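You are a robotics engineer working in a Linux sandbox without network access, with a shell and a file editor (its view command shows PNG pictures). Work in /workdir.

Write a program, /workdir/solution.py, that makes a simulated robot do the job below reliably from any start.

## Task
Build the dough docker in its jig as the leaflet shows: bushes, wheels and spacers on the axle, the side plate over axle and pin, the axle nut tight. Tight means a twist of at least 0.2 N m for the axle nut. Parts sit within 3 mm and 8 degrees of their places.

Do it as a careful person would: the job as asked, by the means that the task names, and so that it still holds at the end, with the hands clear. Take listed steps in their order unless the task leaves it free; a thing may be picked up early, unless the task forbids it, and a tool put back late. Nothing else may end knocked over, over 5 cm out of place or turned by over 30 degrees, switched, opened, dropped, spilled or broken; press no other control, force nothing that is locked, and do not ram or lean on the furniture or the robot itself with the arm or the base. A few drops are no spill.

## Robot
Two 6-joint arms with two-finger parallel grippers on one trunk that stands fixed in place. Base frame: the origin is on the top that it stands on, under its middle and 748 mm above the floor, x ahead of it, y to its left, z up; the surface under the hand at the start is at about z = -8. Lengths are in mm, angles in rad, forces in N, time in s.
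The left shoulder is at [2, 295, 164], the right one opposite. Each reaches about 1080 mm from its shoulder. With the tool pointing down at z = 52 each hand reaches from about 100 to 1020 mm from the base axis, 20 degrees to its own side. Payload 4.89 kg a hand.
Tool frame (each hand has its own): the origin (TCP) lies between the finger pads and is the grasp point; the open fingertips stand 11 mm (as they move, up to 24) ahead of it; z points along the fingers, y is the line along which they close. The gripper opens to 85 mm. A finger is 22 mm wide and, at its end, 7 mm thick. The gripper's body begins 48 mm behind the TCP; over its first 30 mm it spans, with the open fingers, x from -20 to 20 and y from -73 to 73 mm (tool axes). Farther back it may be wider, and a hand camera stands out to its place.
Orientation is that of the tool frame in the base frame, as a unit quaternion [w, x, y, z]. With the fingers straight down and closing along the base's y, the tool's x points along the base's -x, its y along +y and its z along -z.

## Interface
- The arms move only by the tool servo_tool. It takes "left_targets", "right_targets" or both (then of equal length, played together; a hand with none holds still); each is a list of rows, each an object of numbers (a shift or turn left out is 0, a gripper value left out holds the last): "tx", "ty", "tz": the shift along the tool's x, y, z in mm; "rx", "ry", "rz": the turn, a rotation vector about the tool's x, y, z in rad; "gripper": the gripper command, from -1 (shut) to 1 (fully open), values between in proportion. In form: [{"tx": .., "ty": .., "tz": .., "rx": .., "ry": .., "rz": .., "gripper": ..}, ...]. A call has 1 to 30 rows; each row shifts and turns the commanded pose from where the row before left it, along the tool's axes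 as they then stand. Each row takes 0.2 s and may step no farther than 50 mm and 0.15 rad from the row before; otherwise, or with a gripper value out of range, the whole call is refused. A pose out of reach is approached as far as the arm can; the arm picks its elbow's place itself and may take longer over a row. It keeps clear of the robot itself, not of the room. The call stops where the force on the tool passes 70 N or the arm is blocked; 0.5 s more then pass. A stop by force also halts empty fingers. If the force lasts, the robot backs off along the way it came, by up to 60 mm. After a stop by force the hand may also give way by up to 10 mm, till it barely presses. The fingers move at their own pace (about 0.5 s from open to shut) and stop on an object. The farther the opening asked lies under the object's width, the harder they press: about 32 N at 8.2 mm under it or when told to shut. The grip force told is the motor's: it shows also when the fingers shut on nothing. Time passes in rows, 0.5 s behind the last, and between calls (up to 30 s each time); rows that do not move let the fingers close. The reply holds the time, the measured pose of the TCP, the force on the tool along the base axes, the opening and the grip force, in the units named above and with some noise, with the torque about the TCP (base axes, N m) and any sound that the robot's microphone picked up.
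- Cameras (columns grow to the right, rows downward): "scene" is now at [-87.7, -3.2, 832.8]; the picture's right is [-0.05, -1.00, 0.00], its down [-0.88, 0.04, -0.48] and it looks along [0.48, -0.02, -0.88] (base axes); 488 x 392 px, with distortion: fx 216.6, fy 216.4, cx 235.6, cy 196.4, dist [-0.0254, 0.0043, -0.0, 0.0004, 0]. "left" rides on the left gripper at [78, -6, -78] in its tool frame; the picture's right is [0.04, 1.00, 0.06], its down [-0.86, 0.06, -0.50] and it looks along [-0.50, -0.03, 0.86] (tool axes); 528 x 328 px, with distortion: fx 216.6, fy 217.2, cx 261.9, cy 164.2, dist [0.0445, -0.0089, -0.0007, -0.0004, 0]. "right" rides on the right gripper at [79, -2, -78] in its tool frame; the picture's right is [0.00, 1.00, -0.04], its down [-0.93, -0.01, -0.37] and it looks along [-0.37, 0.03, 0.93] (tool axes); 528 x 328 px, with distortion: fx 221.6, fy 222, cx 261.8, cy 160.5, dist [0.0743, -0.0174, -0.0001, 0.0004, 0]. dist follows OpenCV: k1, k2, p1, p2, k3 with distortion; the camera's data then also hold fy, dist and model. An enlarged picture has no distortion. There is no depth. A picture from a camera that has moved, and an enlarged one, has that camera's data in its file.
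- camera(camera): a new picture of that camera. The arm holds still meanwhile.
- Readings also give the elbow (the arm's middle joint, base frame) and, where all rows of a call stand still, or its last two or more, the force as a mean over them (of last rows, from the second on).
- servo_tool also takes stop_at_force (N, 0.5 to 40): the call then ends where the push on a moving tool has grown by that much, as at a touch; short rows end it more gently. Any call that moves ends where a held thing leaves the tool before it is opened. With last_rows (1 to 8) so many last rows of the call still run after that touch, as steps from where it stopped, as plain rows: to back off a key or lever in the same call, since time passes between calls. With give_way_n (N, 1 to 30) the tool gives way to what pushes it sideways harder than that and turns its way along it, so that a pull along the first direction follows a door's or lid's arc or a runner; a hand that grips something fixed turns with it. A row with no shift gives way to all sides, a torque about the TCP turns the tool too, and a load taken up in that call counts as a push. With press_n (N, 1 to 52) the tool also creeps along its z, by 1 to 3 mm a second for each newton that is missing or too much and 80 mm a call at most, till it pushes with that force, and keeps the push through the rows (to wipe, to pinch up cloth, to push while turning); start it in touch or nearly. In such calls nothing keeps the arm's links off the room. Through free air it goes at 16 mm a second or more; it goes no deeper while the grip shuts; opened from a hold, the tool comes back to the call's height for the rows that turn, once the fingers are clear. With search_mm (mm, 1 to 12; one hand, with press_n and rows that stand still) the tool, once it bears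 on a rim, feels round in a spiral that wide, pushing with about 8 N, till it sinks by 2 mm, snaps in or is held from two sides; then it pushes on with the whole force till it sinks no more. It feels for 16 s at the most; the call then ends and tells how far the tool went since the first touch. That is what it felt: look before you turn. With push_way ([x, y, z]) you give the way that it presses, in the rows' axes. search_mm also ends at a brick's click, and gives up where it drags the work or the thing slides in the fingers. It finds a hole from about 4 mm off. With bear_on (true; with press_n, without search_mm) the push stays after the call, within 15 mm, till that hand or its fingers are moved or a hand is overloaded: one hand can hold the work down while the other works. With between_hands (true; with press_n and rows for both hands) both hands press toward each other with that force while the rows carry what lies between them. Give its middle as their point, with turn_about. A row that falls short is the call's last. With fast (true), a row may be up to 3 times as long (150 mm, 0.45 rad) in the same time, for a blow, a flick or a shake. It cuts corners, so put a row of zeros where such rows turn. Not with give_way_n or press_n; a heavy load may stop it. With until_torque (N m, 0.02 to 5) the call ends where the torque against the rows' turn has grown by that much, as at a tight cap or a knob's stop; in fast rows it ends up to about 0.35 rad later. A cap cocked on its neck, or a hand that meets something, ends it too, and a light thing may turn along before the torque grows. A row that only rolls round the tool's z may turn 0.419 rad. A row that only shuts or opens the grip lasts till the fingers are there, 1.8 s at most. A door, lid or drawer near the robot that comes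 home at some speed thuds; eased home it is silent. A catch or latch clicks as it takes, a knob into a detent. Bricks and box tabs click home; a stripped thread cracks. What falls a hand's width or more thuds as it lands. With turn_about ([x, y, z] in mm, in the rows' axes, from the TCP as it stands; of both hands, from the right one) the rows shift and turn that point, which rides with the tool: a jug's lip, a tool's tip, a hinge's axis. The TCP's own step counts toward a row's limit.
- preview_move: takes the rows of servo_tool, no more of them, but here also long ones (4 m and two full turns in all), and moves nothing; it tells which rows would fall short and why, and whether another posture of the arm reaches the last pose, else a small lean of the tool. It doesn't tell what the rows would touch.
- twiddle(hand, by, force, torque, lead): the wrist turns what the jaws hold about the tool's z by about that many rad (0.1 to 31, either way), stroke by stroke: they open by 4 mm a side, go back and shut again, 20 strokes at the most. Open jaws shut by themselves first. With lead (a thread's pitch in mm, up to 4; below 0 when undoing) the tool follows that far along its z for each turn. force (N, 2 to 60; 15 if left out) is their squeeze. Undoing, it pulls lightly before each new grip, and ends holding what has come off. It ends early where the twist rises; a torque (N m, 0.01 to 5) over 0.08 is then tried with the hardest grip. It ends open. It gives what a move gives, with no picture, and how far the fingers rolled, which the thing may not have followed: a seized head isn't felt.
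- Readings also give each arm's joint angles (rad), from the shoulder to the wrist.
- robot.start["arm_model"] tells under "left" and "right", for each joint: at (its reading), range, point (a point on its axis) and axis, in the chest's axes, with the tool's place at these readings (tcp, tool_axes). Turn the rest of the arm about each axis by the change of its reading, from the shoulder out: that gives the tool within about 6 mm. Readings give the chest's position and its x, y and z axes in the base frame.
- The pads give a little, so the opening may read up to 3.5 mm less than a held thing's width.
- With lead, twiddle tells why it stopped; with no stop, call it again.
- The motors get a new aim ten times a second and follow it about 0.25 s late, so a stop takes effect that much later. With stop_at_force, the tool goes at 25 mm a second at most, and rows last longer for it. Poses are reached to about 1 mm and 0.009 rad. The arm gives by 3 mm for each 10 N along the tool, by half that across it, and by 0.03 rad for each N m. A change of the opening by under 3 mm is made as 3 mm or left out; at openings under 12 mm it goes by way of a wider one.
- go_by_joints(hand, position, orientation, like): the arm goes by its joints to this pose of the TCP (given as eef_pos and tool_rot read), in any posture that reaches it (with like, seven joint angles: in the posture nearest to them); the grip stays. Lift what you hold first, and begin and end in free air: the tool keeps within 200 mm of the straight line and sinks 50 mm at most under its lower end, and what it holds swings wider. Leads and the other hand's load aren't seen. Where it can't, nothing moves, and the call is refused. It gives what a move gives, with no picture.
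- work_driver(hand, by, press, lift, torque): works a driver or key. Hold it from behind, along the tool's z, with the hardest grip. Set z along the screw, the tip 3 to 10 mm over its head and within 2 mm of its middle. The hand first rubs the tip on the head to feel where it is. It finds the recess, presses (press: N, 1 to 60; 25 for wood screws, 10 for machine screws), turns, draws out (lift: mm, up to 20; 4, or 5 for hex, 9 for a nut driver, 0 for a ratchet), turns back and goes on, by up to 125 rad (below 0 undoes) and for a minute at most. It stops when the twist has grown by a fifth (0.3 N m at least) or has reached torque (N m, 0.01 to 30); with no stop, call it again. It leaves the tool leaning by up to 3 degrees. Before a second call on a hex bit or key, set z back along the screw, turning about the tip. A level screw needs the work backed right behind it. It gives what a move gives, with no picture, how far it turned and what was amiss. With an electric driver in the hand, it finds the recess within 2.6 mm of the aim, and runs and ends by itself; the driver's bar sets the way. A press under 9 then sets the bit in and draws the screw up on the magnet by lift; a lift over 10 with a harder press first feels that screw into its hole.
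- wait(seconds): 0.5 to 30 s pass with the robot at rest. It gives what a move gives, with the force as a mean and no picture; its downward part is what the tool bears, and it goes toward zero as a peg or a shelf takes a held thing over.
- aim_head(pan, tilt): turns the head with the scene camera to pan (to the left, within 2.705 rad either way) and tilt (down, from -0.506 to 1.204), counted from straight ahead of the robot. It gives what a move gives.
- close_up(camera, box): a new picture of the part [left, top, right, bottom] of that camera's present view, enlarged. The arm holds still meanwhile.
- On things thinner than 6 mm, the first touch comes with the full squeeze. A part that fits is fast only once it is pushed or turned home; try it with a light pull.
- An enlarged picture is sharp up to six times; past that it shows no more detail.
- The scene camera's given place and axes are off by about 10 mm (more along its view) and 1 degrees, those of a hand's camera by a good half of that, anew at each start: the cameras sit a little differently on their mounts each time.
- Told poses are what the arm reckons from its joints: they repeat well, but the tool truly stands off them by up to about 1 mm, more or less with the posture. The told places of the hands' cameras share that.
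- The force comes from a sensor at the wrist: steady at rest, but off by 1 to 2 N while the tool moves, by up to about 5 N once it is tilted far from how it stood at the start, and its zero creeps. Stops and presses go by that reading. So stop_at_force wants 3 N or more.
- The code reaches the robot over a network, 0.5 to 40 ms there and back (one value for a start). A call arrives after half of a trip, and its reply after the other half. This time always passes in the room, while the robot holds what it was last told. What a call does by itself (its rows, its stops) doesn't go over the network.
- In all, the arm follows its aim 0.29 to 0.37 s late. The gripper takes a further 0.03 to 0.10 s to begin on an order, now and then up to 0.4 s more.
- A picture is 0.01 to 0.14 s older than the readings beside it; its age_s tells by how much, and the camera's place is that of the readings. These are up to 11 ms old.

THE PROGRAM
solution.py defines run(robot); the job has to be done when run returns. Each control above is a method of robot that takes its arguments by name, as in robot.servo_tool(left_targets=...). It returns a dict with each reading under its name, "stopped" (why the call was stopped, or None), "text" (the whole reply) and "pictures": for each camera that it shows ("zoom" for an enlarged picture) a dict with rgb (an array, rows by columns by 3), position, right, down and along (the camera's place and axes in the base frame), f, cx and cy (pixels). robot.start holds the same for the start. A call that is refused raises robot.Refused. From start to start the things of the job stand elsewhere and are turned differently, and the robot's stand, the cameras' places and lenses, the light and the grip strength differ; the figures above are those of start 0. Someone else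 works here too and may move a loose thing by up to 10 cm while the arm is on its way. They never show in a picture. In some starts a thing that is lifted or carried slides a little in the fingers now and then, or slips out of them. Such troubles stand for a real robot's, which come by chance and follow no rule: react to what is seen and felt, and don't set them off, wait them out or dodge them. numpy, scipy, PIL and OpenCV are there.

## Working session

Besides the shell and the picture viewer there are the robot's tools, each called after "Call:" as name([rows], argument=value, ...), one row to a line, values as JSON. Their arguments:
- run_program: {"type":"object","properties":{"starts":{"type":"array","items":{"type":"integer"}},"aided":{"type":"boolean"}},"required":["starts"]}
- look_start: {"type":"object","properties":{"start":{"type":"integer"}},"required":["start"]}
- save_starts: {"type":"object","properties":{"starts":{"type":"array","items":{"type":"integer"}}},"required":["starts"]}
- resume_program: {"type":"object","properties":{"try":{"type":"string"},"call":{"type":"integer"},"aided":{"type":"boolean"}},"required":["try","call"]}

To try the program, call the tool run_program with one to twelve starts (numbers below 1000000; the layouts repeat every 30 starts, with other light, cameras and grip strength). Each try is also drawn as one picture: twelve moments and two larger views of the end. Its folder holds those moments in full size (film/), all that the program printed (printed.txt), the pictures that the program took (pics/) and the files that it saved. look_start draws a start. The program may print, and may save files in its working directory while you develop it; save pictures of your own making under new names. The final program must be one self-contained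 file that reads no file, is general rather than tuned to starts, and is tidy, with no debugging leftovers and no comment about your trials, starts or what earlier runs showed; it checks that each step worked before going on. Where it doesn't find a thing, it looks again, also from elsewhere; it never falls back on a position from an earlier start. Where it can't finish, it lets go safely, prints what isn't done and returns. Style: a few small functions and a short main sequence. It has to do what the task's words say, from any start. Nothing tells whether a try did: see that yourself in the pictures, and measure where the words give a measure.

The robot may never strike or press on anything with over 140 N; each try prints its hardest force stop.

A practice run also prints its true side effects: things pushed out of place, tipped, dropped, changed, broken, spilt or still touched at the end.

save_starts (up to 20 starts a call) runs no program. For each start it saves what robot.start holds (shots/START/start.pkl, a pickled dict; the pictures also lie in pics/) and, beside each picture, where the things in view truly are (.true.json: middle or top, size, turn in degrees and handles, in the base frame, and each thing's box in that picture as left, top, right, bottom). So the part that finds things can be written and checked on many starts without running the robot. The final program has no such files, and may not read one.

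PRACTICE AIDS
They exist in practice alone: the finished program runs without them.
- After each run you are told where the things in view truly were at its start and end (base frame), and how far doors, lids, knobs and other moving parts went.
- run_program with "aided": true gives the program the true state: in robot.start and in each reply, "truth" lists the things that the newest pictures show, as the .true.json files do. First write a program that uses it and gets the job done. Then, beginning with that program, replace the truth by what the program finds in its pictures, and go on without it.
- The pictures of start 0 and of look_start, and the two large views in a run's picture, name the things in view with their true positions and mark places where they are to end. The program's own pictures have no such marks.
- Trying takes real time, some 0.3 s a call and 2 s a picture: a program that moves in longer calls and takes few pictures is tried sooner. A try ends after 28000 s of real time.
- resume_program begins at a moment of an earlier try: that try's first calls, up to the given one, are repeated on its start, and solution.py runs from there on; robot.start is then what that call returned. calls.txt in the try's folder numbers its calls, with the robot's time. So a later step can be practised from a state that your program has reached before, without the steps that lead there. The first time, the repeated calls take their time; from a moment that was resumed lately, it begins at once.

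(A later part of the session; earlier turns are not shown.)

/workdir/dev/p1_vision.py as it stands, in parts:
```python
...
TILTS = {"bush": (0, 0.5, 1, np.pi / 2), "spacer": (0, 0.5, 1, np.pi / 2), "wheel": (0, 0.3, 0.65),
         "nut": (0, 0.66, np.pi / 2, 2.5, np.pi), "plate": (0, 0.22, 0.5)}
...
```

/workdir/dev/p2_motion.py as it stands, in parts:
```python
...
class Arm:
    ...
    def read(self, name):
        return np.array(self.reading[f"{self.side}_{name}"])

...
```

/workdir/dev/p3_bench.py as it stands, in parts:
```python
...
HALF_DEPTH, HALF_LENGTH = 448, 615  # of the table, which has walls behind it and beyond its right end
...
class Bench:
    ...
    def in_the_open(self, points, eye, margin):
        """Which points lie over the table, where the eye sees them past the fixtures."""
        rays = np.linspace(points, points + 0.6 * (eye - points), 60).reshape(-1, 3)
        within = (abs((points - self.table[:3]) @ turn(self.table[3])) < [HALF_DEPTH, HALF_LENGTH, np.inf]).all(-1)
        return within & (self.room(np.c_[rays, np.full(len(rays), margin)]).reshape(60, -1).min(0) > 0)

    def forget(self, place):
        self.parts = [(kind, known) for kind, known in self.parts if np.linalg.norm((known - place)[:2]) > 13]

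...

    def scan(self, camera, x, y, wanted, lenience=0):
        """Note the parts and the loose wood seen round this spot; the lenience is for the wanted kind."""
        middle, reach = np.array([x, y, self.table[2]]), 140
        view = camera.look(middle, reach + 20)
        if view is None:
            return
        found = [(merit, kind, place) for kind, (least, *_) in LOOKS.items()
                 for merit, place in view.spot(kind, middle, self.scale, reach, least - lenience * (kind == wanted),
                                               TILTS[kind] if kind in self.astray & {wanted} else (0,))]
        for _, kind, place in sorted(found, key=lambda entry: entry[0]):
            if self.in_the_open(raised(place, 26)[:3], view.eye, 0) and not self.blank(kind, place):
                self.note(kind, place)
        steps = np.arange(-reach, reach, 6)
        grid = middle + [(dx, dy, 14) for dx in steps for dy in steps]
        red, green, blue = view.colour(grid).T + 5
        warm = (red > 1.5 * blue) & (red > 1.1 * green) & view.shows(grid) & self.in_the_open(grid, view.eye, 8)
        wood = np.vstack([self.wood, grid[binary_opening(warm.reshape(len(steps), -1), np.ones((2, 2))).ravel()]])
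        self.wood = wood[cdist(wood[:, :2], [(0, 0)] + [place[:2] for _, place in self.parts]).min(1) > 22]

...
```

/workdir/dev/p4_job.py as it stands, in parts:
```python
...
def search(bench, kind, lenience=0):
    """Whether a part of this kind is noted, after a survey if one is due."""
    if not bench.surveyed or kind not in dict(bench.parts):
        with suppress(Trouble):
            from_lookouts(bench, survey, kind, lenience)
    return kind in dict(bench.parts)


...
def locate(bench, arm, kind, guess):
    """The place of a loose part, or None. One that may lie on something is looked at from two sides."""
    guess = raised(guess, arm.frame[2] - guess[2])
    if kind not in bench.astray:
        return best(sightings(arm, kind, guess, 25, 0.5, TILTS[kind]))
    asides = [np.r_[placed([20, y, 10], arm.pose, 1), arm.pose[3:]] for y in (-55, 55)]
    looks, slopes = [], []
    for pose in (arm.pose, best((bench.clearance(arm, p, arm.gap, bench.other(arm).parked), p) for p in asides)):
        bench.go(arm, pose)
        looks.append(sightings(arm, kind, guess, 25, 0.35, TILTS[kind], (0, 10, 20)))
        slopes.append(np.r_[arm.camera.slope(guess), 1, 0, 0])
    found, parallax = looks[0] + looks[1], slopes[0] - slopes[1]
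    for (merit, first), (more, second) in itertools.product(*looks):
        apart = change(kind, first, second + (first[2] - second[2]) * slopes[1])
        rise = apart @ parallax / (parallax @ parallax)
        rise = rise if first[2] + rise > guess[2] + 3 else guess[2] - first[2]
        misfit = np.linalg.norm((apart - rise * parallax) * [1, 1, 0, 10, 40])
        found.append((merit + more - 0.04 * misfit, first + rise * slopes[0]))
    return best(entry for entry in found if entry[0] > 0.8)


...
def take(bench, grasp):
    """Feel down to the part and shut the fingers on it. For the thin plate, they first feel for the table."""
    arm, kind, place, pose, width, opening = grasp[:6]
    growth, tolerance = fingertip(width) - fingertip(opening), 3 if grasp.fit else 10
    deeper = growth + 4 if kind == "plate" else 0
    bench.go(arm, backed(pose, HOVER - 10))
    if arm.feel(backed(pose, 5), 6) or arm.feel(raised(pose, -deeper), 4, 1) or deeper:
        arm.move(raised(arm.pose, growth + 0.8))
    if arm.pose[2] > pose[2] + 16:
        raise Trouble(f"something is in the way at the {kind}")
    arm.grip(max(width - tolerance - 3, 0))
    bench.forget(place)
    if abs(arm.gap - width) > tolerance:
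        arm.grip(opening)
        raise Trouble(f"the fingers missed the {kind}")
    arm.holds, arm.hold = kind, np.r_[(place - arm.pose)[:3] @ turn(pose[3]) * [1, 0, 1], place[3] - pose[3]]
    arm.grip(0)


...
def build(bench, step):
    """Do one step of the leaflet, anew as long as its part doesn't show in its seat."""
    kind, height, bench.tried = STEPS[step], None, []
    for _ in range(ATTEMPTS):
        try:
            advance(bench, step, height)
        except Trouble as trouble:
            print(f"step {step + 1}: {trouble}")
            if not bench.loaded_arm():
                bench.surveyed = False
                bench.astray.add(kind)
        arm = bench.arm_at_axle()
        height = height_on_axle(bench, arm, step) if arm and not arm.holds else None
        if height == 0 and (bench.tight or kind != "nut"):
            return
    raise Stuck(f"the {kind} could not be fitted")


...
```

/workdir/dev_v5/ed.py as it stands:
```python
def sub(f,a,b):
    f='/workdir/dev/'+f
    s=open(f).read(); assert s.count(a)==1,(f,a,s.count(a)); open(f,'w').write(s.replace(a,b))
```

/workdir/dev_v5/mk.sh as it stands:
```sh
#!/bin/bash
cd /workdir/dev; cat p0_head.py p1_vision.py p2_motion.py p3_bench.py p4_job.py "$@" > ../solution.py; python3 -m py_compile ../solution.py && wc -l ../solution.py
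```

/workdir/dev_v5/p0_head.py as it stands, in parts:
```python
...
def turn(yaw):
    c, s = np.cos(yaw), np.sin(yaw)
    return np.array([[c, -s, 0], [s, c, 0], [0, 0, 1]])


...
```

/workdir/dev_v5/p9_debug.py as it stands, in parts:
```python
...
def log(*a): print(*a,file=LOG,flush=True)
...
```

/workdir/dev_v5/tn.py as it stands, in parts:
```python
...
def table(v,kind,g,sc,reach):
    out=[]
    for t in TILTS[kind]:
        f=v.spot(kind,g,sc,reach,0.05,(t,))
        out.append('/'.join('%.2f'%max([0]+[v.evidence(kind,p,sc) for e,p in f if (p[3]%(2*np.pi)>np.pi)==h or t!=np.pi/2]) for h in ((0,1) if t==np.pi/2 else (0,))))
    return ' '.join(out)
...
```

View /tmp/m.png

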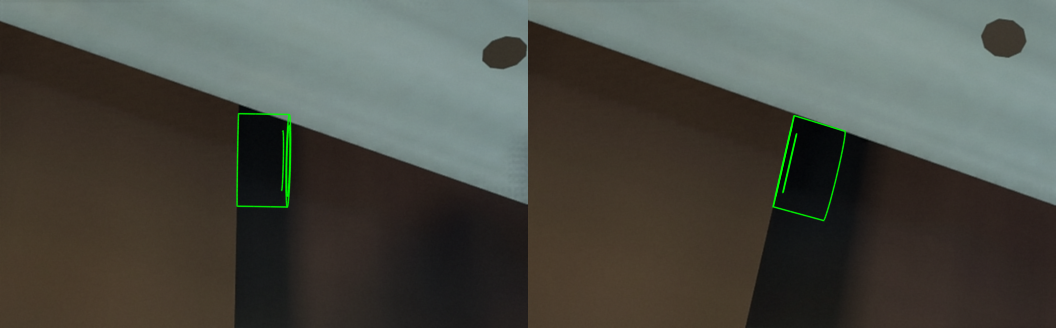

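```bash
cd /workdir; python3 - <<'E'
import re,glob
T=dict(bush=.86,spacer=.95,wheel=.68,nut=1,plate=.75)
for f in sorted(glob.glob('runs/02[3-9]*/log.txt')+glob.glob('runs/03*/log.txt')):
    L=[l for l in open(f) if 'SIGHT' in l or 'locate' in l]
    for i,l in enumerate(L):
        if l.startswith('> locate'):
            j=i+1; ev=[]
            while j<len(L) and 'SIGHT' in L[j]:
                m=re.search(r'SIGHT \d+ (\w+) .* ev ([\d.]+)',L[j]); ev.append(float(m[2]) if m else 0); j+=1
            k=l.split(',')[1]
            if ev and 0<max(ev) and min(ev)<T[k]: print(f[5:-8],k,ev,L[j][9:-9])
E
```

```text
024_start17 spacer [1.01, 0] [151.5 -361.8 -4.0 0.00 0.00]
024_start17 spacer [1.01, 0] [151.6 -361.7 -4.0 0.00 0.00]
024_start17 spacer [0.99, 0] [151.5 -361.7 -4.0 0.00 0.00]
024_start17 spacer [1.03, 0] [151.5 -361.6 -4.0 0.00 0.00]
024_start17 spacer [0.99, 0] [151.5 -361.7 -4.0 0.00 0.00]
024_start17 spacer [1.02, 0] [151.2 -361.7 -4.0 0.00 0.00]
024_start17 spacer [1.02, 0] [151.5 -361.7 -4.0 0.00 0.00]
024_start17 spacer [1.0, 0] [151.5 -361.7 -4.0 0.00 0.00]
024_start17 spacer [1.01, 0] [151.4 -361.5 -4.0 0.00 0.00]
024_start17 spacer [1.02, 0] [151.4 -361.8 -4.0 0.00 0.00]
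024_start17 spacer [1.04, 0] [151.4 -361.6 -4.0 0.00 0.00]
024_start17 spacer [1.0, 0] [151.6 -361.5 -4.0 0.00 0.00]
024_start17 spacer [1.02, 0] [151.5 -361.7 -4.0 0.00 0.00]
024_start17 spacer [1.04, 0] [151.5 -361.4 -4.0 0.00 0.00]
024_start17 spacer [1.02, 0] [151.7 -361.6 -4.0 0.00 0.00]
024_start17 spacer [1.01, 0] [151.3 -361.9 -4.0 0.00 0.00]
024_start17 spacer [1.01, 0] [151.4 -361.8 -4.0 0.00 0.00]
024_start17 spacer [1.04, 0] [151.5 -361.7 -4.0 0.00 0.00]
024_start17 spacer [1.03, 0] [151.4 -361.5 -4.0 0.00 0.00]
024_start17 spacer [1.01, 0] [151.4 -361.5 -4.0 0.00 0.00]
024_start95 bush [0.78] [111.8 -189.1 -4.6 0.00 0.00]
024_start97 spacer [1.06, 0.83] [206.4 -388.0 -0.7 0.00 0.00]
024_start99 spacer [1.09, 0] [518.3 -90.0 -2.8 0.00 0.00]
027_start33 wheel [0.59, 0.67] [224.1 118.1 -4.4 0.13 0.00]
027_start33 wheel [0.66, 0.78] [347.3 109.9 10.0 0.01 0.00]
027_start99 spacer [1.09, 0] [518.4 -90.0 -2.6 0.00 0.00]
027_start99 spacer [0.43, 0.44] None
027_start99 spacer [0.44, 0.9] [427.3 -290.9 7.4 0.00 0.00]
027_start99 bush [0.84, 0.91] [426.2 -295.0 6.9 0.00 0.00]
027_start99 bush [0.78, 0.9] [426.7 -294.9 6.9 0.00 0.00]
028_start21 plate [0.7] [208.5 -434.9 -1.2 1.75 0.00]
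028_start23 wheel [0.59, 0.55] [124.5 25.4 -5.7 0.39 0.00]
028_start25 nut [0.99] [296.7 -161.8 -6.3 0.00 0.00]
028_start27 plate [0.89, 0.67] [96.3 -268.1 -8.4 0.36 0.00]
028_start28 bush [0.84] [339.2 -125.4 -3.6 0.00 0.00]
032_start19 bush [0.85] [334.6 64.3 -3.1 0.00 0.00]
032_start47 bush [0.68] [309.0 -24.0 -4.1 0.00 0.00]
032_start47 nut [0.99, 1.05] [387.0 -162.0 -4.1 0.00 3.14]
032_start47 nut [1.04, 0.95] [310.3 153.1 -4.6 3.17 1.57]
032_start53 plate [0.57, 0.7] [140.1 4.8 -4.8 4.65 0.22]
032_start53 plate [0.64, 0.76] [139.8 5.7 -5.9 4.66 0.22]
033_start10897 wheel [0.67] [330.1 -185.9 -0.1 0.35 0.00]
033_start13960 wheel [0.66, 0.81] [147.7 323.7 -0.4 0.34 0.00]
033_start4231 wheel [0.56, 0.63] [287.3 -25.1 8.9 1.84 0.30]
033_start4231 wheel [0.63, 0.7] [287.5 -23.5 10.5 1.84 0.30]
034_start15012 wheel [0.67, 0.93] [62.9 259.1 -5.7 0.25 0.00]
034_start20117 bush [0.64, 0.8] [308.5 -23.4 -4.5 0.00 0.00]
034_start20117 bush [0.73, 0.92] [309.2 -23.0 -4.5 0.00 0.00]
034_start23180 bush [0.68, 0.65] [691.5 614.2 -5.9 5.33 1.57]
034_start23180 bush [0.64, 0.69] [693.1 616.2 -5.9 5.32 1.57]
034_start23180 bush [0.61, 0.66] [691.3 614.5 -5.9 5.31 1.57]
034_start23180 bush [0.67, 0.74] [691.4 614.3 -5.9 5.33 1.57]
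034_start23180 bush [0.71, 0.71] [691.0 614.1 -5.9 5.32 1.57]
034_start24201 bush [0.85] [302.8 8.8 -0.9 0.00 0.00]
034_start24201 plate [0.62] [209.3 -434.5 -0.2 1.75 0.00]
034_start25222 spacer [0.56] [452.9 -98.7 -3.6 3.95 0.50]
034_start25222 spacer [0.56] [451.5 -98.4 -3.6 2.65 0.50]
034_start25222 spacer [0.55] [453.0 -99.8 -3.6 3.31 0.50]
034_start25222 spacer [0.57, 0] None
034_start4231 bush [0.83] [141.7 -155.3 -1.5 0.00 0.00]
```

```bash
cd /workdir; if ! grep -q "def doubt" dev/p3_bench.py; then python3 - <<'E'
exec(open('dev/ed.py').read())
sub('p4_job.py','guess, 25, 0.5, TILTS[kind]))','guess, 25, 0.7 if kind == "spacer" else 0.5, TILTS[kind]))')
sub('p4_job.py','3 if grasp.fit else 10','3 if grasp.fit else min(10, 0.6 * width)')
sub('p4_job.py','''                bench.surveyed = False
                bench.astray.add(kind)
''','''                bench.doubt(kind)
''')
sub('p3_bench.py','''    def scan(self''','''    def doubt(self, kind):
        """Ask for a new survey after a failure. A place where grasps keep failing is set aside for a while."""
        self.surveyed = False
        self.astray.add(kind)
        same = [grasp for grasp in self.tried if np.linalg.norm((grasp.place - self.tried[-1].place)[:2]) < 8]
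        if len(same) % 3 == 0:
            for grasp in same:
                self.blanks.append((grasp.kind, grasp.place))
                self.forget(grasp.place)

    def scan(self''')
sub('p3_bench.py','''        within = (abs((points - self.table[:3]) @ turn(self.table[3])) < [HALF_DEPTH, HALF_LENGTH, np.inf]).all(-1)
''','''        within = (abs((points - self.table[:3]) @ turn(self.table[3])) < [HALF_DEPTH - 45, HALF_LENGTH, 999]).all(-1)
''')
sub('p3_bench.py','Which points lie over the table, where','Which points lie well over the table, where')
print('edits ok')
E
fi; dev/mk.sh p9_debug.py; python3 - <<'E'
exec(open('/workdir/dev/tv.py').read())
import re
P=[]
for f in sorted(glob.glob('/workdir/runs/02[348]*/log.txt')+glob.glob('/workdir/runs/03*/log.txt')):
    t=open(f).read(); T=np.array(re.search(r'FIX \[(.*?)\]',t)[1].split(),float)
    for m in re.finditer(r'> take \(\(?\w+,\(?\w+,\[(.*?)\]',t):
        p=np.array(m[1].split(),float); P.append((*((p-T)[:3]@turn(T[3]))[:2].round(),f.split('/')[-2]))
P.sort(); print(P[:6],P[-9:]); P.sort(key=lambda p:p[1]); print(P[:2],P[-7:-5])
E
```

```text
edits ok
1292 ../solution.py
[(np.float64(-357.0), np.float64(170.0), '028_start25'), (np.float64(-307.0), np.float64(-127.0), '033_start5342'), (np.float64(-292.0), np.float64(-146.0), '024_start92'), (np.float64(-283.0), np.float64(27.0), '023_start66'), (np.float64(-282.0), np.float64(-104.0), '024_start15'), (np.float64(-282.0), np.float64(149.0), '032_start47')] [(np.float64(212.0), np.float64(-228.0), '033_start7564'), (np.float64(254.0), np.float64(-249.0), '028_start20'), (np.float64(259.0), np.float64(-210.0), '034_start23180'), (np.float64(267.0), np.float64(-277.0), '032_start50'), (np.float64(425.0), np.float64(589.0), '034_start23180'), (np.float64(426.0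), np.float64(589.0), '034_start23180'), (np.float64(426.0), np.float64(589.0), '034_start23180'), (np.float64(426.0), np.float64(589.0), '034_start23180'), (np.float64(428.0), np.float64(590.0), '034_start23180')]
[(np.float64(1.0), np.float64(-483.0), '034_start21138'), (np.float64(98.0), np.float64(-448.0), '023_start31')] [(np.float64(-68.0), np.float64(427.0), '023_start61'), (np.float64(21.0), np.float64(437.0), '034_start23180')]
```

```bash
cd /workdir; ls dev; cat dev/mk.sh; wc -l dev/p*.py solution.py
```

```text
an.py
an2.py
an3.py
an4.py
an5.py
an6.py
base.py
c19.py
cal
cal5.pkl
calset.pkl
calset.py
caltest.py
cand.pkl
cand.py
cand2.py
cover.py
cover2.py
cv.py
d3.pkl
d4.pkl
e1.py
e2.py
e3.py
e4.py
e5.py
e6.py
e7.py
ed.py
expo.py
expo2.py
feat.pkl
feat.py
feat2.py
feat3.pkl
held.py
leafs.py
lg.sh
lg2.sh
lib.py
miss.py
miss2.py
mk.sh
mkcal.py
mont.py
nuts.pkl
nutset.py
nuttest.py
onearm.py
p0_head.py
p1_vision.py
p2_motion.py
p3_bench.py
p4_job.py
p9_debug.py
ph.py
pl.py
plan.py
reg.py
ridertest.py
rows5.pkl
s12.pkl
scenetest.py
seen.py
sv.py
t1.py
t2.py
t3.py
tints.pkl
tints.py
tn.py
tv.py
v0.py
x_base.py
x_drop.py
x_leaf.py
x_pile.py
x_slip.py
#!/bin/bash
cd /workdir/dev; cat p0_head.py p1_vision.py p2_motion.py p3_bench.py p4_job.py "$@" > ../solution.py; python3 -m py_compile ../solution.py && wc -l ../solution.py
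    50 dev/p0_head.py
   346 dev/p1_vision.py
   195 dev/p2_motion.py
   168 dev/p3_bench.py
   468 dev/p4_job.py
    65 dev/p9_debug.py
    12 dev/ph.py
    15 dev/pl.py
     1 dev/plan.py
  1292 solution.py
  2612 total
```

```bash
cd /workdir; cat dev/p0_head.py dev/p1_vision.py
```

```text
"""Build the dough docker in its jig: stack the roller, lay the side plate on, tighten the nut.

Lengths are in mm and angles in rad. A thing's place is (x, y, z of its foot, yaw, tilt). A tool pose is
(x, y, z, yaw, lean): fingers down at lean 0, and a positive lean brings the hand camera on top.
"""
import itertools
from collections import namedtuple
from contextlib import suppress

import cv2
import numpy as np
from scipy.ndimage import binary_opening, map_coordinates, maximum_filter
from scipy.optimize import least_squares
from scipy.spatial.distance import cdist
from scipy.spatial.transform import Rotation


class Trouble(Exception):
    """A step did not go as planned."""


class Stuck(Exception):
    """The job cannot go on."""


def turn(yaw):
    c, s = np.cos(yaw), np.sin(yaw)
    return np.array([[c, -s, 0], [s, c, 0], [0, 0, 1]])


def tip(angle):
    c, s = np.cos(angle), np.sin(angle)
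    return np.array([[c, 0, s], [0, 1, 0], [-s, 0, c]])


def wrap(angle, period=2 * np.pi):
    return (angle + period / 2) % period - period / 2


def best(options):
    """What the best of these (merit, thing) pairs holds; None if there are none."""
    return max(options, key=lambda option: option[0], default=(0, None))[1]


def raised(pose, dz):
    pose = np.array(pose, float)
    pose[2] += dz
    return pose


# ---------------------------------------------------------------- the things' shapes

def circle(radius, z, x=0, y=0, count=32):
    angle = np.linspace(0, 2 * np.pi, count + 1)
    return np.c_[x + radius * np.cos(angle), y + radius * np.sin(angle), np.full(count + 1, z)]


def stroke(corners, count):
    sides = [np.linspace(a, b, count, endpoint=False) for a, b in zip(corners, corners[1:])]
    return np.vstack(sides + [corners[-1]])


def oblong(x0, x1, half, z, count=10):
    return stroke([(x0, -half, z), (x1, -half, z), (x1, half, z), (x0, half, z), (x0, -half, z)], count)


BORE = [(7.0, 0), (5.9, 1.2)]
SPIKE = stroke([(19, -2.8, 7.5), (27.6, -1.5, 7.5), (27.6, 1.5, 7.5), (19, 2.8, 7.5)], 3)

# A shape is a list of (outline, depth): a solid that reaches so far down from its outline, or at
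# depth 0 only a line. All but the leaflet share one scale, which is measured at the jig.
SHAPES = {
    "bush": [(circle(9.1, 10, count=48), 10)] + [(circle(r, 10 - d, count=24), 0) for r, d in BORE],
    "spacer": [(circle(11.8, 10, count=48), 10)] + [(circle(r, 10 - d, count=24), 0) for r, d in BORE],
    "wheel": [(circle(17.2, 14), 4)] + [(circle(r, 14 - d, count=20), 0) for r, d in BORE]
             + [(SPIKE @ turn(k * np.pi / 5), 0) for k in range(10)],
    "nut": [(circle(12.95, 15, count=48), 10), (circle(6.5, 4.9, count=24), 5)]
           + [(circle(r, z, count=16), 0) for r, z in ((4.3, 15), (3.3, 14), (4.3, -0.2), (3.3, -0.2))],
    "plate": [(oblong(-39, 39, 13, 5, 14), 5)] + [(circle(3.8, 5, x, count=20), 0) for x in (-26, 26)],
    "jig": [(oblong(-34.7, 205, 50, 14.4, 24), 0)]
           + [(circle(3.4, 17, x, y, 8), 0) for x in (-24, 110) for y in (-39, 39)]
           + [(stroke([(30, w, 22), (-w, w, 22), (-w, -w, 22), (30, -w, 22)], 6), 0) for w in (13, 23.4)],
    "frame": [(circle(5.15, 152.2), 30), (circle(3.1, 166.2, count=12), 14), (circle(1.9, 167.5, count=16), 0),
              (oblong(47, 57, 13, 151.8), 30), (circle(3.1, 160.4, 52, count=16), 8.6),
              (circle(2.0, 161.5, 52, count=16), 0)],
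    "leaflet": [(stroke([(-97, -212, 3), (58, -212, 267), (58, 212, 267), (-97, 212, 3), (-97, -212, 3)], 40), 0)],
}
SYMMETRY = {"wheel": np.pi / 5, "plate": np.pi}
RADIUS = {"bush": 9.1, "spacer": 11.8, "wheel": 27.6, "nut": 13, "plate": 39}
WIDTH = {"bush": 18.2, "spacer": 23.7, "wheel": 53, "nut": 25.7, "plate": 26.2}
HEIGHT = {"bush": 10, "spacer": 10, "wheel": 14, "nut": 15, "plate": 5}
WAIST = {"bush": 5, "spacer": 5, "wheel": 7, "nut": 10, "plate": 2.5}
# The tilts at which a part is looked for: one that has fallen may lean, stand on its rim or lie upside down.
TILTS = {"bush": (0, 0.5, 1, np.pi / 2), "spacer": (0, 0.5, 1, np.pi / 2), "wheel": (0, 0.3, 0.65),
         "nut": (0, 0.66, np.pi / 2, 2.5, np.pi), "plate": (0, 0.22, 0.5)}

# How a part is known: the least evidence from afar, the low and high ends of its usual tint, and the mix of log
# colours in which it stands out from the table. A tint is log(red / green), log(green / blue) and
# log(brightness / that of the surroundings).
LOOKS = {"bush": (0.76, (-0.4, -0.3, -9), (0.12, 0.3, -0.45), (-1, -1, -1)),
         "spacer": (0.66, (0.38, -9, -9), (9, 9, 9), (1, -1, 0)),
         "wheel": (0.54, (-0.35, -0.3, -9), (0.25, 0.35, 9), (1, 1, 1)),
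         "nut": (0.84, (-0.3, 0.35, -9), (0.45, 9, 9), (0.2, 0.8, -1)),
         "plate": (0.64, (-0.45, -0.35, -9), (0.3, 0.35, 9), (0, 0, 0))}


def hidden(points, eye, outline, depth):
    """Which points have this convex solid between them and the eye."""
    along = np.diff(outline, axis=0)
    normals = np.cross(along / np.linalg.norm(along, axis=1)[:, None], [0, 0, 1])
    limits = np.r_[(normals * outline[1:]).sum(1) - 0.05, outline[0, 2] - 1.5, depth - outline[0, 2]]
    normals = np.vstack([normals, [0, 0, 1], [0, 0, -1]])
    rate = (eye - points) @ normals.T + 1e-9
    crossing = (limits - points @ normals.T) / rate
    return np.where(rate < 0, crossing, 0).max(1) < np.where(rate > 0, crossing, 1).min(1)


def tilting(kind, tilt):
    """The turn and the shift that tilt a shape about its waist and keep its lowest point at its foot."""
    if not tilt:
        return np.eye(3), np.zeros(3)
    corners = np.vstack([outline - [0, 0, dz] for outline, depth in SHAPES[kind]
                         for dz in (0, 14 if kind == "wheel" and depth else depth)])
    return tip(tilt), np.array([-WAIST[kind] * np.sin(tilt), 0, -(corners @ tip(tilt)[2]).min()])


def edges(kind, place, scale, eye):
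    """The edges of a thing that show from the eye, as short segments, tilted but not yet placed."""
    axes, shift = tilting(kind, place[4])
    eye, lines = ((eye - place[:3]) @ turn(place[3]) / scale - shift) @ axes, []
    for outline, depth in SHAPES[kind]:
        lines.append(outline)
        if 5 <= depth < 20:
            lines.append(outline - [0, 0, depth])
        if depth > 5:
            facing = np.cross(np.diff(outline, axis=0), eye - outline[1:])[:, 2] < 0
            lines += [stroke([p, p - [0, 0, depth]], int(depth / 3))
                      for p in outline[:-1][facing != np.roll(facing, 1)]]
    segments = np.vstack([np.stack([points[:-1], points[1:]], 1) for points in lines])
    for outline, depth in SHAPES[kind]:
        if depth:
            segments = segments[~hidden(segments.mean(1), eye, outline, depth)]
    return segments @ axes.T + shift


def change(kind, old, new):
    """The least shift, turn and tilt that bring a part from one place to the other."""
    period = 2 * np.pi if 0 < new[4] < np.pi else SYMMETRY.get(kind, 1e-6)
    return np.r_[(new - old)[:3], wrap(new[3] - old[3], period), new[4] - old[4]]


def placed(points, place, scale):
    return scale * np.asarray(points) @ turn(place[3]).T + place[:3]


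# ---------------------------------------------------------------- seeing

def gradients(layers):
    """The products xx, xy, yy of the colour gradients."""
    smooth = cv2.GaussianBlur(np.sqrt(layers + 8), (0, 0), 1)
    x, y = cv2.Sobel(smooth, -1, 1, 0) / 8, cv2.Sobel(smooth, -1, 0, 1) / 8
    return (x * x).sum(2), (x * y).sum(2), (y * y).sum(2)


def doubled(segments):
    """Cosine and sine of twice the angle of each segment's normal."""
    along = segments[:, 1] - segments[:, 0]
    angle = 2 * np.arctan2(along[:, 0], -along[:, 1])
    return np.c_[np.cos(angle), np.sin(angle)]


class View:
    """An enlarged picture. The mount corrects its camera's told place (mm) and axes (0.01 rad).

    A view for brass has yellowness as a fourth layer, in which glints don't hide the outline.
    """

    def __init__(self, picture, mount, brass=False):
        self.picture, self.mount, self.brass, self.rgb = picture, mount, brass, picture["rgb"]
        self.axes = np.array([picture["right"], picture["down"], picture["along"]])
        self.focal, self.middle = picture["f"], np.array([picture["cx"], picture["cy"]])
        yellow = np.log(self.rgb + 5.0) @ LOOKS["nut"][3] * brass
        self.layers = np.float32(np.dstack([self.rgb, 400 * np.clip(yellow - np.median(yellow), 0.1, 0.6) ** 2]))
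        self.products = gradients(self.layers)
        self.grain = 3 * np.median(self.products[0] + self.products[2]) + 1e-3

    @property
    def eye(self):
        return self.picture["position"] + self.mount[:3] @ self.axes

    def project(self, points):
        local = (points - self.eye) @ self.axes.T @ cv2.Rodrigues(self.mount[3:] / 100)[0].T
        return self.middle + self.focal * local[..., :2] / local[..., 2:]

    def shows(self, points):
        pixels = self.project(points)
        return ((pixels > 1) & (pixels < np.array(self.rgb.shape[1::-1]) - 2)).all(-1)

    def colour(self, points):
        column, row = self.project(points).T
        return np.array([map_coordinates(c, [row, column], float, 1, "nearest") for c in self.rgb.transpose(2, 0, 1)]).T

    def plan(self, corner, size, cell):
        """The edges' doubled directions, redrawn on a level grid that starts at this corner."""
        square = np.float32([[0, 0], [size[0], 0], size, [0, size[1]]])
        warp = cv2.getPerspectiveTransform(np.float32(self.project(corner + np.c_[square * cell, [0] * 4])), square)
        blur = 0.4 * cell * self.focal / np.linalg.norm(corner - self.eye)
        layers = cv2.GaussianBlur(self.layers, (0, 0), blur)
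        xx, xy, yy = gradients(cv2.warpPerspective(layers, warp, size, borderValue=[np.nan] * 4))
        floor = 3 * np.nanmedian(np.append(xx + yy, 0)) + 1e-3
        return np.nan_to_num(np.dstack([xx - yy, 2 * xy]) / (xx + yy + floor)[..., None]).astype(np.float32)

    def match(self, kind, guess, scale, reach, yaws, cell):
        """(score, place) for each spot within reach of the guess where the shape fits, best first."""
        level = guess[2] + scale * np.mean([outline[:, 2].mean() for outline, _ in SHAPES[kind]])
        drawn, steps = [], int(reach / cell)
        for yaw in yaws:
            place = np.r_[guess[:3], yaw, guess[4]]
            rays = placed(edges(kind, place, scale, self.eye), place, scale) - self.eye
            drawn.append((self.eye + rays * (level - self.eye[2]) / rays[..., 2:])[..., :2] / cell)
        low = np.vstack(drawn).min((0, 1))
        width, height = (np.vstack(drawn).max((0, 1)) - low).astype(int) + 2
        field = self.plan(np.r_[(low - steps) * cell, level], (width + 2 * steps, height + 2 * steps), cell)
        scores = []
        for segments in drawn:
            column, row = np.round(segments.mean(1) - low).astype(int).T
            weight = np.minimum(np.linalg.norm(segments[:, 1] - segments[:, 0], axis=1), 2)[:, None]
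            pattern = weight * (doubled(segments) - np.average(doubled(segments), 0, weight[:, 0]))
            template = np.zeros((height, width, 2), np.float32)
            np.add.at(template, (row, column), pattern / (pattern * doubled(segments)).sum())
            scores.append(cv2.matchTemplate(field, template, cv2.TM_CCORR))
        best, which = np.max(scores, 0), np.argmax(scores, 0)
        peaks = sorted(zip(*np.nonzero(best == maximum_filter(best, 9))), key=lambda p: -best[p])[:8]
        return [(best[j, i], np.array([guess[0] + (i - steps) * cell, guess[1] + (j - steps) * cell, guess[2],
                                       yaws[which[j, i]], guess[4]])) for j, i in peaks]

    def snap(self, kind, place, scale, reach):
        """For each edge of the shape: its point, the picture's edge next to it, its normal and a weight."""
        segments = edges(kind, place, scale, self.eye)
        pixels = self.project(placed(segments, place, scale))
        normal = (pixels[:, 1] - pixels[:, 0]) @ [[0, 1], [-1, 0]]
        normal /= np.linalg.norm(normal, axis=1)[:, None]
        offset = np.linspace(-2 * reach, 2 * reach, 41)
        probe = pixels.mean(1)[:, None] + offset[:, None] * normal[:, None]
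        xx, xy, yy = (map_coordinates(p, [probe[..., 1], probe[..., 0]], order=1) for p in self.products)
        nx, ny = normal[:, :1], normal[:, 1:]
        strength = np.sqrt(np.abs(xx * nx * nx + 2 * xy * nx * ny + yy * ny * ny))
        strength *= (strength == maximum_filter(strength, (1, 3), mode="constant", cval=np.inf))
        strength *= np.exp(-(offset / reach) ** 2 / 2)
        found = probe[np.arange(len(probe)), strength.argmax(1)]
        return segments.mean(1), found, normal * np.minimum(strength.max(1) / 0.15, 1)[:, None]

    def misfit(self, snapped, place, scale):
        points, found, normal = snapped
        return ((self.project(placed(points, place, scale)) - found) * normal).sum(1)

    def refine(self, kind, place, scale):
        """The place, shifted and turned on its level till the shape lies on the picture's edges."""
        free = np.array([1, 1, 0, 0.03 * (0 < place[4] < np.pi or kind in (*SYMMETRY, "frame")), 0])
        for reach in (3, 1.5):
            snapped = self.snap(kind, place, scale, reach)
            fit = least_squares(lambda x: np.r_[self.misfit(snapped, place + x * free, scale), 0.1 * x],
                                np.zeros(5), loss="cauchy", f_scale=reach / 2)
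            place = place + fit.x * free
        return place

    def scores(self, kind, place, scale):
        """For eight directions, how well the picture's edges run along the shape's, from 0 (chance) to 1."""
        pixels = self.project(placed(edges(kind, place, scale, self.eye), place, scale))
        xx, xy, yy = (map_coordinates(p, pixels.mean(1).T[::-1], order=1) for p in self.products)
        agreement = (np.c_[xx - yy, 2 * xy] * doubled(pixels)).sum(1) / (xx + yy + self.grain)
        lengths = np.linalg.norm(pixels[:, 1] - pixels[:, 0], axis=1)
        weights = lengths * (1 + circle(1, 0, count=8)[1:, :2] @ doubled(pixels).T) ** 3
        return weights @ agreement / weights.sum(1)

    def shades(self, kind, place, scale):
        """The log colours of the pixels within the shape's silhouette, and of those in a band round it."""
        (axes, shift), mask = tilting(kind, place[4]), np.zeros(self.rgb.shape[:2], np.uint8)
        for outline, depth in SHAPES[kind]:
            corners = placed(np.vstack([outline, outline - [0, 0, depth]]) @ axes.T + shift, place, scale)
            cv2.fillConvexPoly(mask, cv2.convexHull(np.int32(16 * self.project(corners))), 1, shift=4)
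        band = maximum_filter(mask, 1 + 2 * int(1 + 5 * self.focal / np.linalg.norm(place[:3] - self.eye)))
        return np.log(self.rgb[mask > 0] + 5.0), np.log(self.rgb[band > mask] + 5.0)

    def evidence(self, kind, place, scale):
        """How much edges and colours speak for such a part at the place."""
        (inside, around), (_, low, high, mix) = self.shades(kind, place, scale), LOOKS[kind]
        if not len(inside) or not len(around):
            return 0
        (red, green, blue), scores = np.median(inside, 0), self.scores(kind, place, scale)
        tint = np.array([red - green, green - blue, green - np.median(around[:, 1])])
        between = (np.median(inside @ mix) + np.median(around @ mix)) / 2
        contrast = np.subtract(*(np.clip(shades @ mix - between, -0.1, 0.1).mean() for shades in (inside, around)))
        strangeness = np.linalg.norm(tint - np.clip(tint, low, high))
        return (scores.min() + scores.mean()) / 2 + 4 * max(contrast - 0.1, 0) - 2.5 * strangeness

    def spot(self, kind, middle, scale, reach, least, tilts=(0,), levels=(0,)):
        """(merit, place) wherever near the middle such a part shows, at one of the tilts and levels."""
        if kind == "nut" and not self.brass:
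            return View(self.picture, self.mount, True).spot(kind, middle, scale, reach, least, tilts, levels)
        found, yaws = [], np.arange(0, np.pi, 0.08 if kind in SYMMETRY else 0.2)
        for tilt, level in itertools.product(tilts, levels):
            askew, guess = 0 < tilt < np.pi, np.r_[raised(middle, level)[:3], 0, tilt]
            for half in [yaws, yaws + np.pi] if askew else [yaws[yaws < SYMMETRY.get(kind, 0.01)]]:
                peaks = self.match(kind, guess, scale, reach, half, 0.8 if reach > 30 else 0.4)
                for place in [self.refine(kind, peak, scale) for fit, peak in peaks if fit >= min(0.35, peaks[0][0])]:
                    evidence = self.evidence(kind, place, scale)
                    collar_shows = kind == "nut" and (self.eye - place[:3]) @ turn(place[3]) @ tip(tilt)[:, 2] < 0
                    if evidence > least:
                        found.append((evidence + 0.05 * (collar_shows or -askew) - 0.004 * level, place))
        return found


def calibrate(sightings, jig, scale, doubt):
    """Fit a camera's mount to its (view, kind) sightings of jig and frame; give their places and scale.

    The doubt, from 0 to 1, tells how far the given place and scale may be changed for that. The fit is made
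    several times, each beginning with another half of the sightings, so that false matches are outvoted.
    """
    spread = np.r_[7, 7, 10, 1.2, 1.2, 1.2, doubt * np.array([30, 30, 8, 0.1, 0, 0.04, 1, 1, 0, 0.01, 0])]
    prior, random = np.r_[np.zeros(6), jig, scale, np.zeros(5)], np.random.default_rng(0)

    def unpack(x):
        x = prior + x * spread
        sightings[0][0].mount[:] = x[:6]
        return {"jig": x[6:11], "frame": x[6:11] + x[12:]}, x[11]

    def misfit(x, snaps, reach):
        places, size = unpack(x)
        return np.concatenate([view.misfit(snapped, places[kind], size) for view, kind, snapped in snaps]
                              + [np.repeat(x * reach / 3, 16)])

    def improve(x, chosen, search, reach):
        (places, size), snaps = unpack(x), []
        for view, kind in chosen:
            place = places[kind]
            if search:
                yaws = place[3] + np.linspace(-1, 1, 9) * search / 600
                place = view.match(kind, place, size, search, yaws, 1.2 if kind == "jig" else 0.5)[0][1]
            snaps.append((view, kind, view.snap(kind, place, size, reach)))
        loss = "soft_l1" if search else "cauchy"
        return least_squares(misfit, x, loss=loss, f_scale=reach / 2, args=(snaps, reach)).x

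    fits = [(0, np.zeros(17))]
    for attempt in range(12):
        half = [sightings[k] for k in random.permutation(len(sightings))[::2]]
        fit = improve(best(fits) * (attempt % 2), half, 50, 5)
        for search, reach in ((20, 4), (0, 4), (8, 3), (0, 3), (0, 2), (0, 1.5), (0, 1.5)):
            fit = improve(fit, sightings, search, reach)
        places, scale = unpack(fit)
        fits.append((np.mean([view.scores(kind, places[kind], scale) for view, kind in sightings]), fit))
    if max(score for score, _ in fits) < 0.54:
        raise Trouble("the pictures of the jig do not agree")
    return unpack(best(fits))


class Camera:
    """One camera, with the correction of its mount."""

    def __init__(self, robot, name, arm=None):
        self.robot, self.name, self.arm = robot, name, arm
        self.mount, self.lens = np.zeros(6), robot.start["pictures"][name]
        origin, axes = self.carrier()
        self.offset = (self.lens["position"] - origin) @ axes
        self.axes = np.array([self.lens[k] for k in ("right", "down", "along")]) @ axes

    def carrier(self):
        return (self.arm.read("eef_pos"), self.arm.axes) if self.arm else (np.zeros(3), np.eye(3))

    def slope(self, place):
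        """How far the line of sight to this place runs along x and y for each mm that it rises."""
        origin, axes = self.carrier()
        ray = origin + axes @ self.offset - raised(place, 8)[:3]
        return ray[:2] / ray[2]

    def look(self, points, margin):
        """A close-up of these points and a level margin round them, or None if they are out of view."""
        points = np.vstack([np.atleast_2d(points) + margin * np.array([x, y, 0])
                            for x, y in ((1, 0), (0, 1), (-1, 0), (0, -1))])
        origin, axes = self.carrier()
        local = ((points - origin) @ axes - self.offset) @ self.axes.T - self.mount[:3]
        local = local @ cv2.Rodrigues(self.mount[3:] / 100)[0].T
        pixels = [self.lens["cx"], self.lens["cy"]] + self.lens["f"] * local[:, :2] / local[:, 2:]
        size, middle = np.array(self.lens["rgb"].shape[1::-1]), (pixels.min(0) + pixels.max(0)) / 2
        if local[:, 2].min() < 20 or (middle < 0).any() or (middle > size).any():
            return None
        least = max(1 / 6, self.lens["f"] / local[:, 2].mean() / 5)
        half = size / 2 * np.clip(1.08 * (np.ptp(pixels, axis=0) / size).max(), least, 0.95)
        middle = np.clip(middle, half, size - half)
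        reply = self.robot.close_up(camera=self.name, box=[float(v) for v in np.r_[middle - half, middle + half]])
        return View(reply["pictures"]["zoom"], self.mount)

    def look_at(self, kind, place, scale, margin):
        return self.look(placed(np.vstack([outline for outline, _ in SHAPES[kind]]), place, scale), margin)
```

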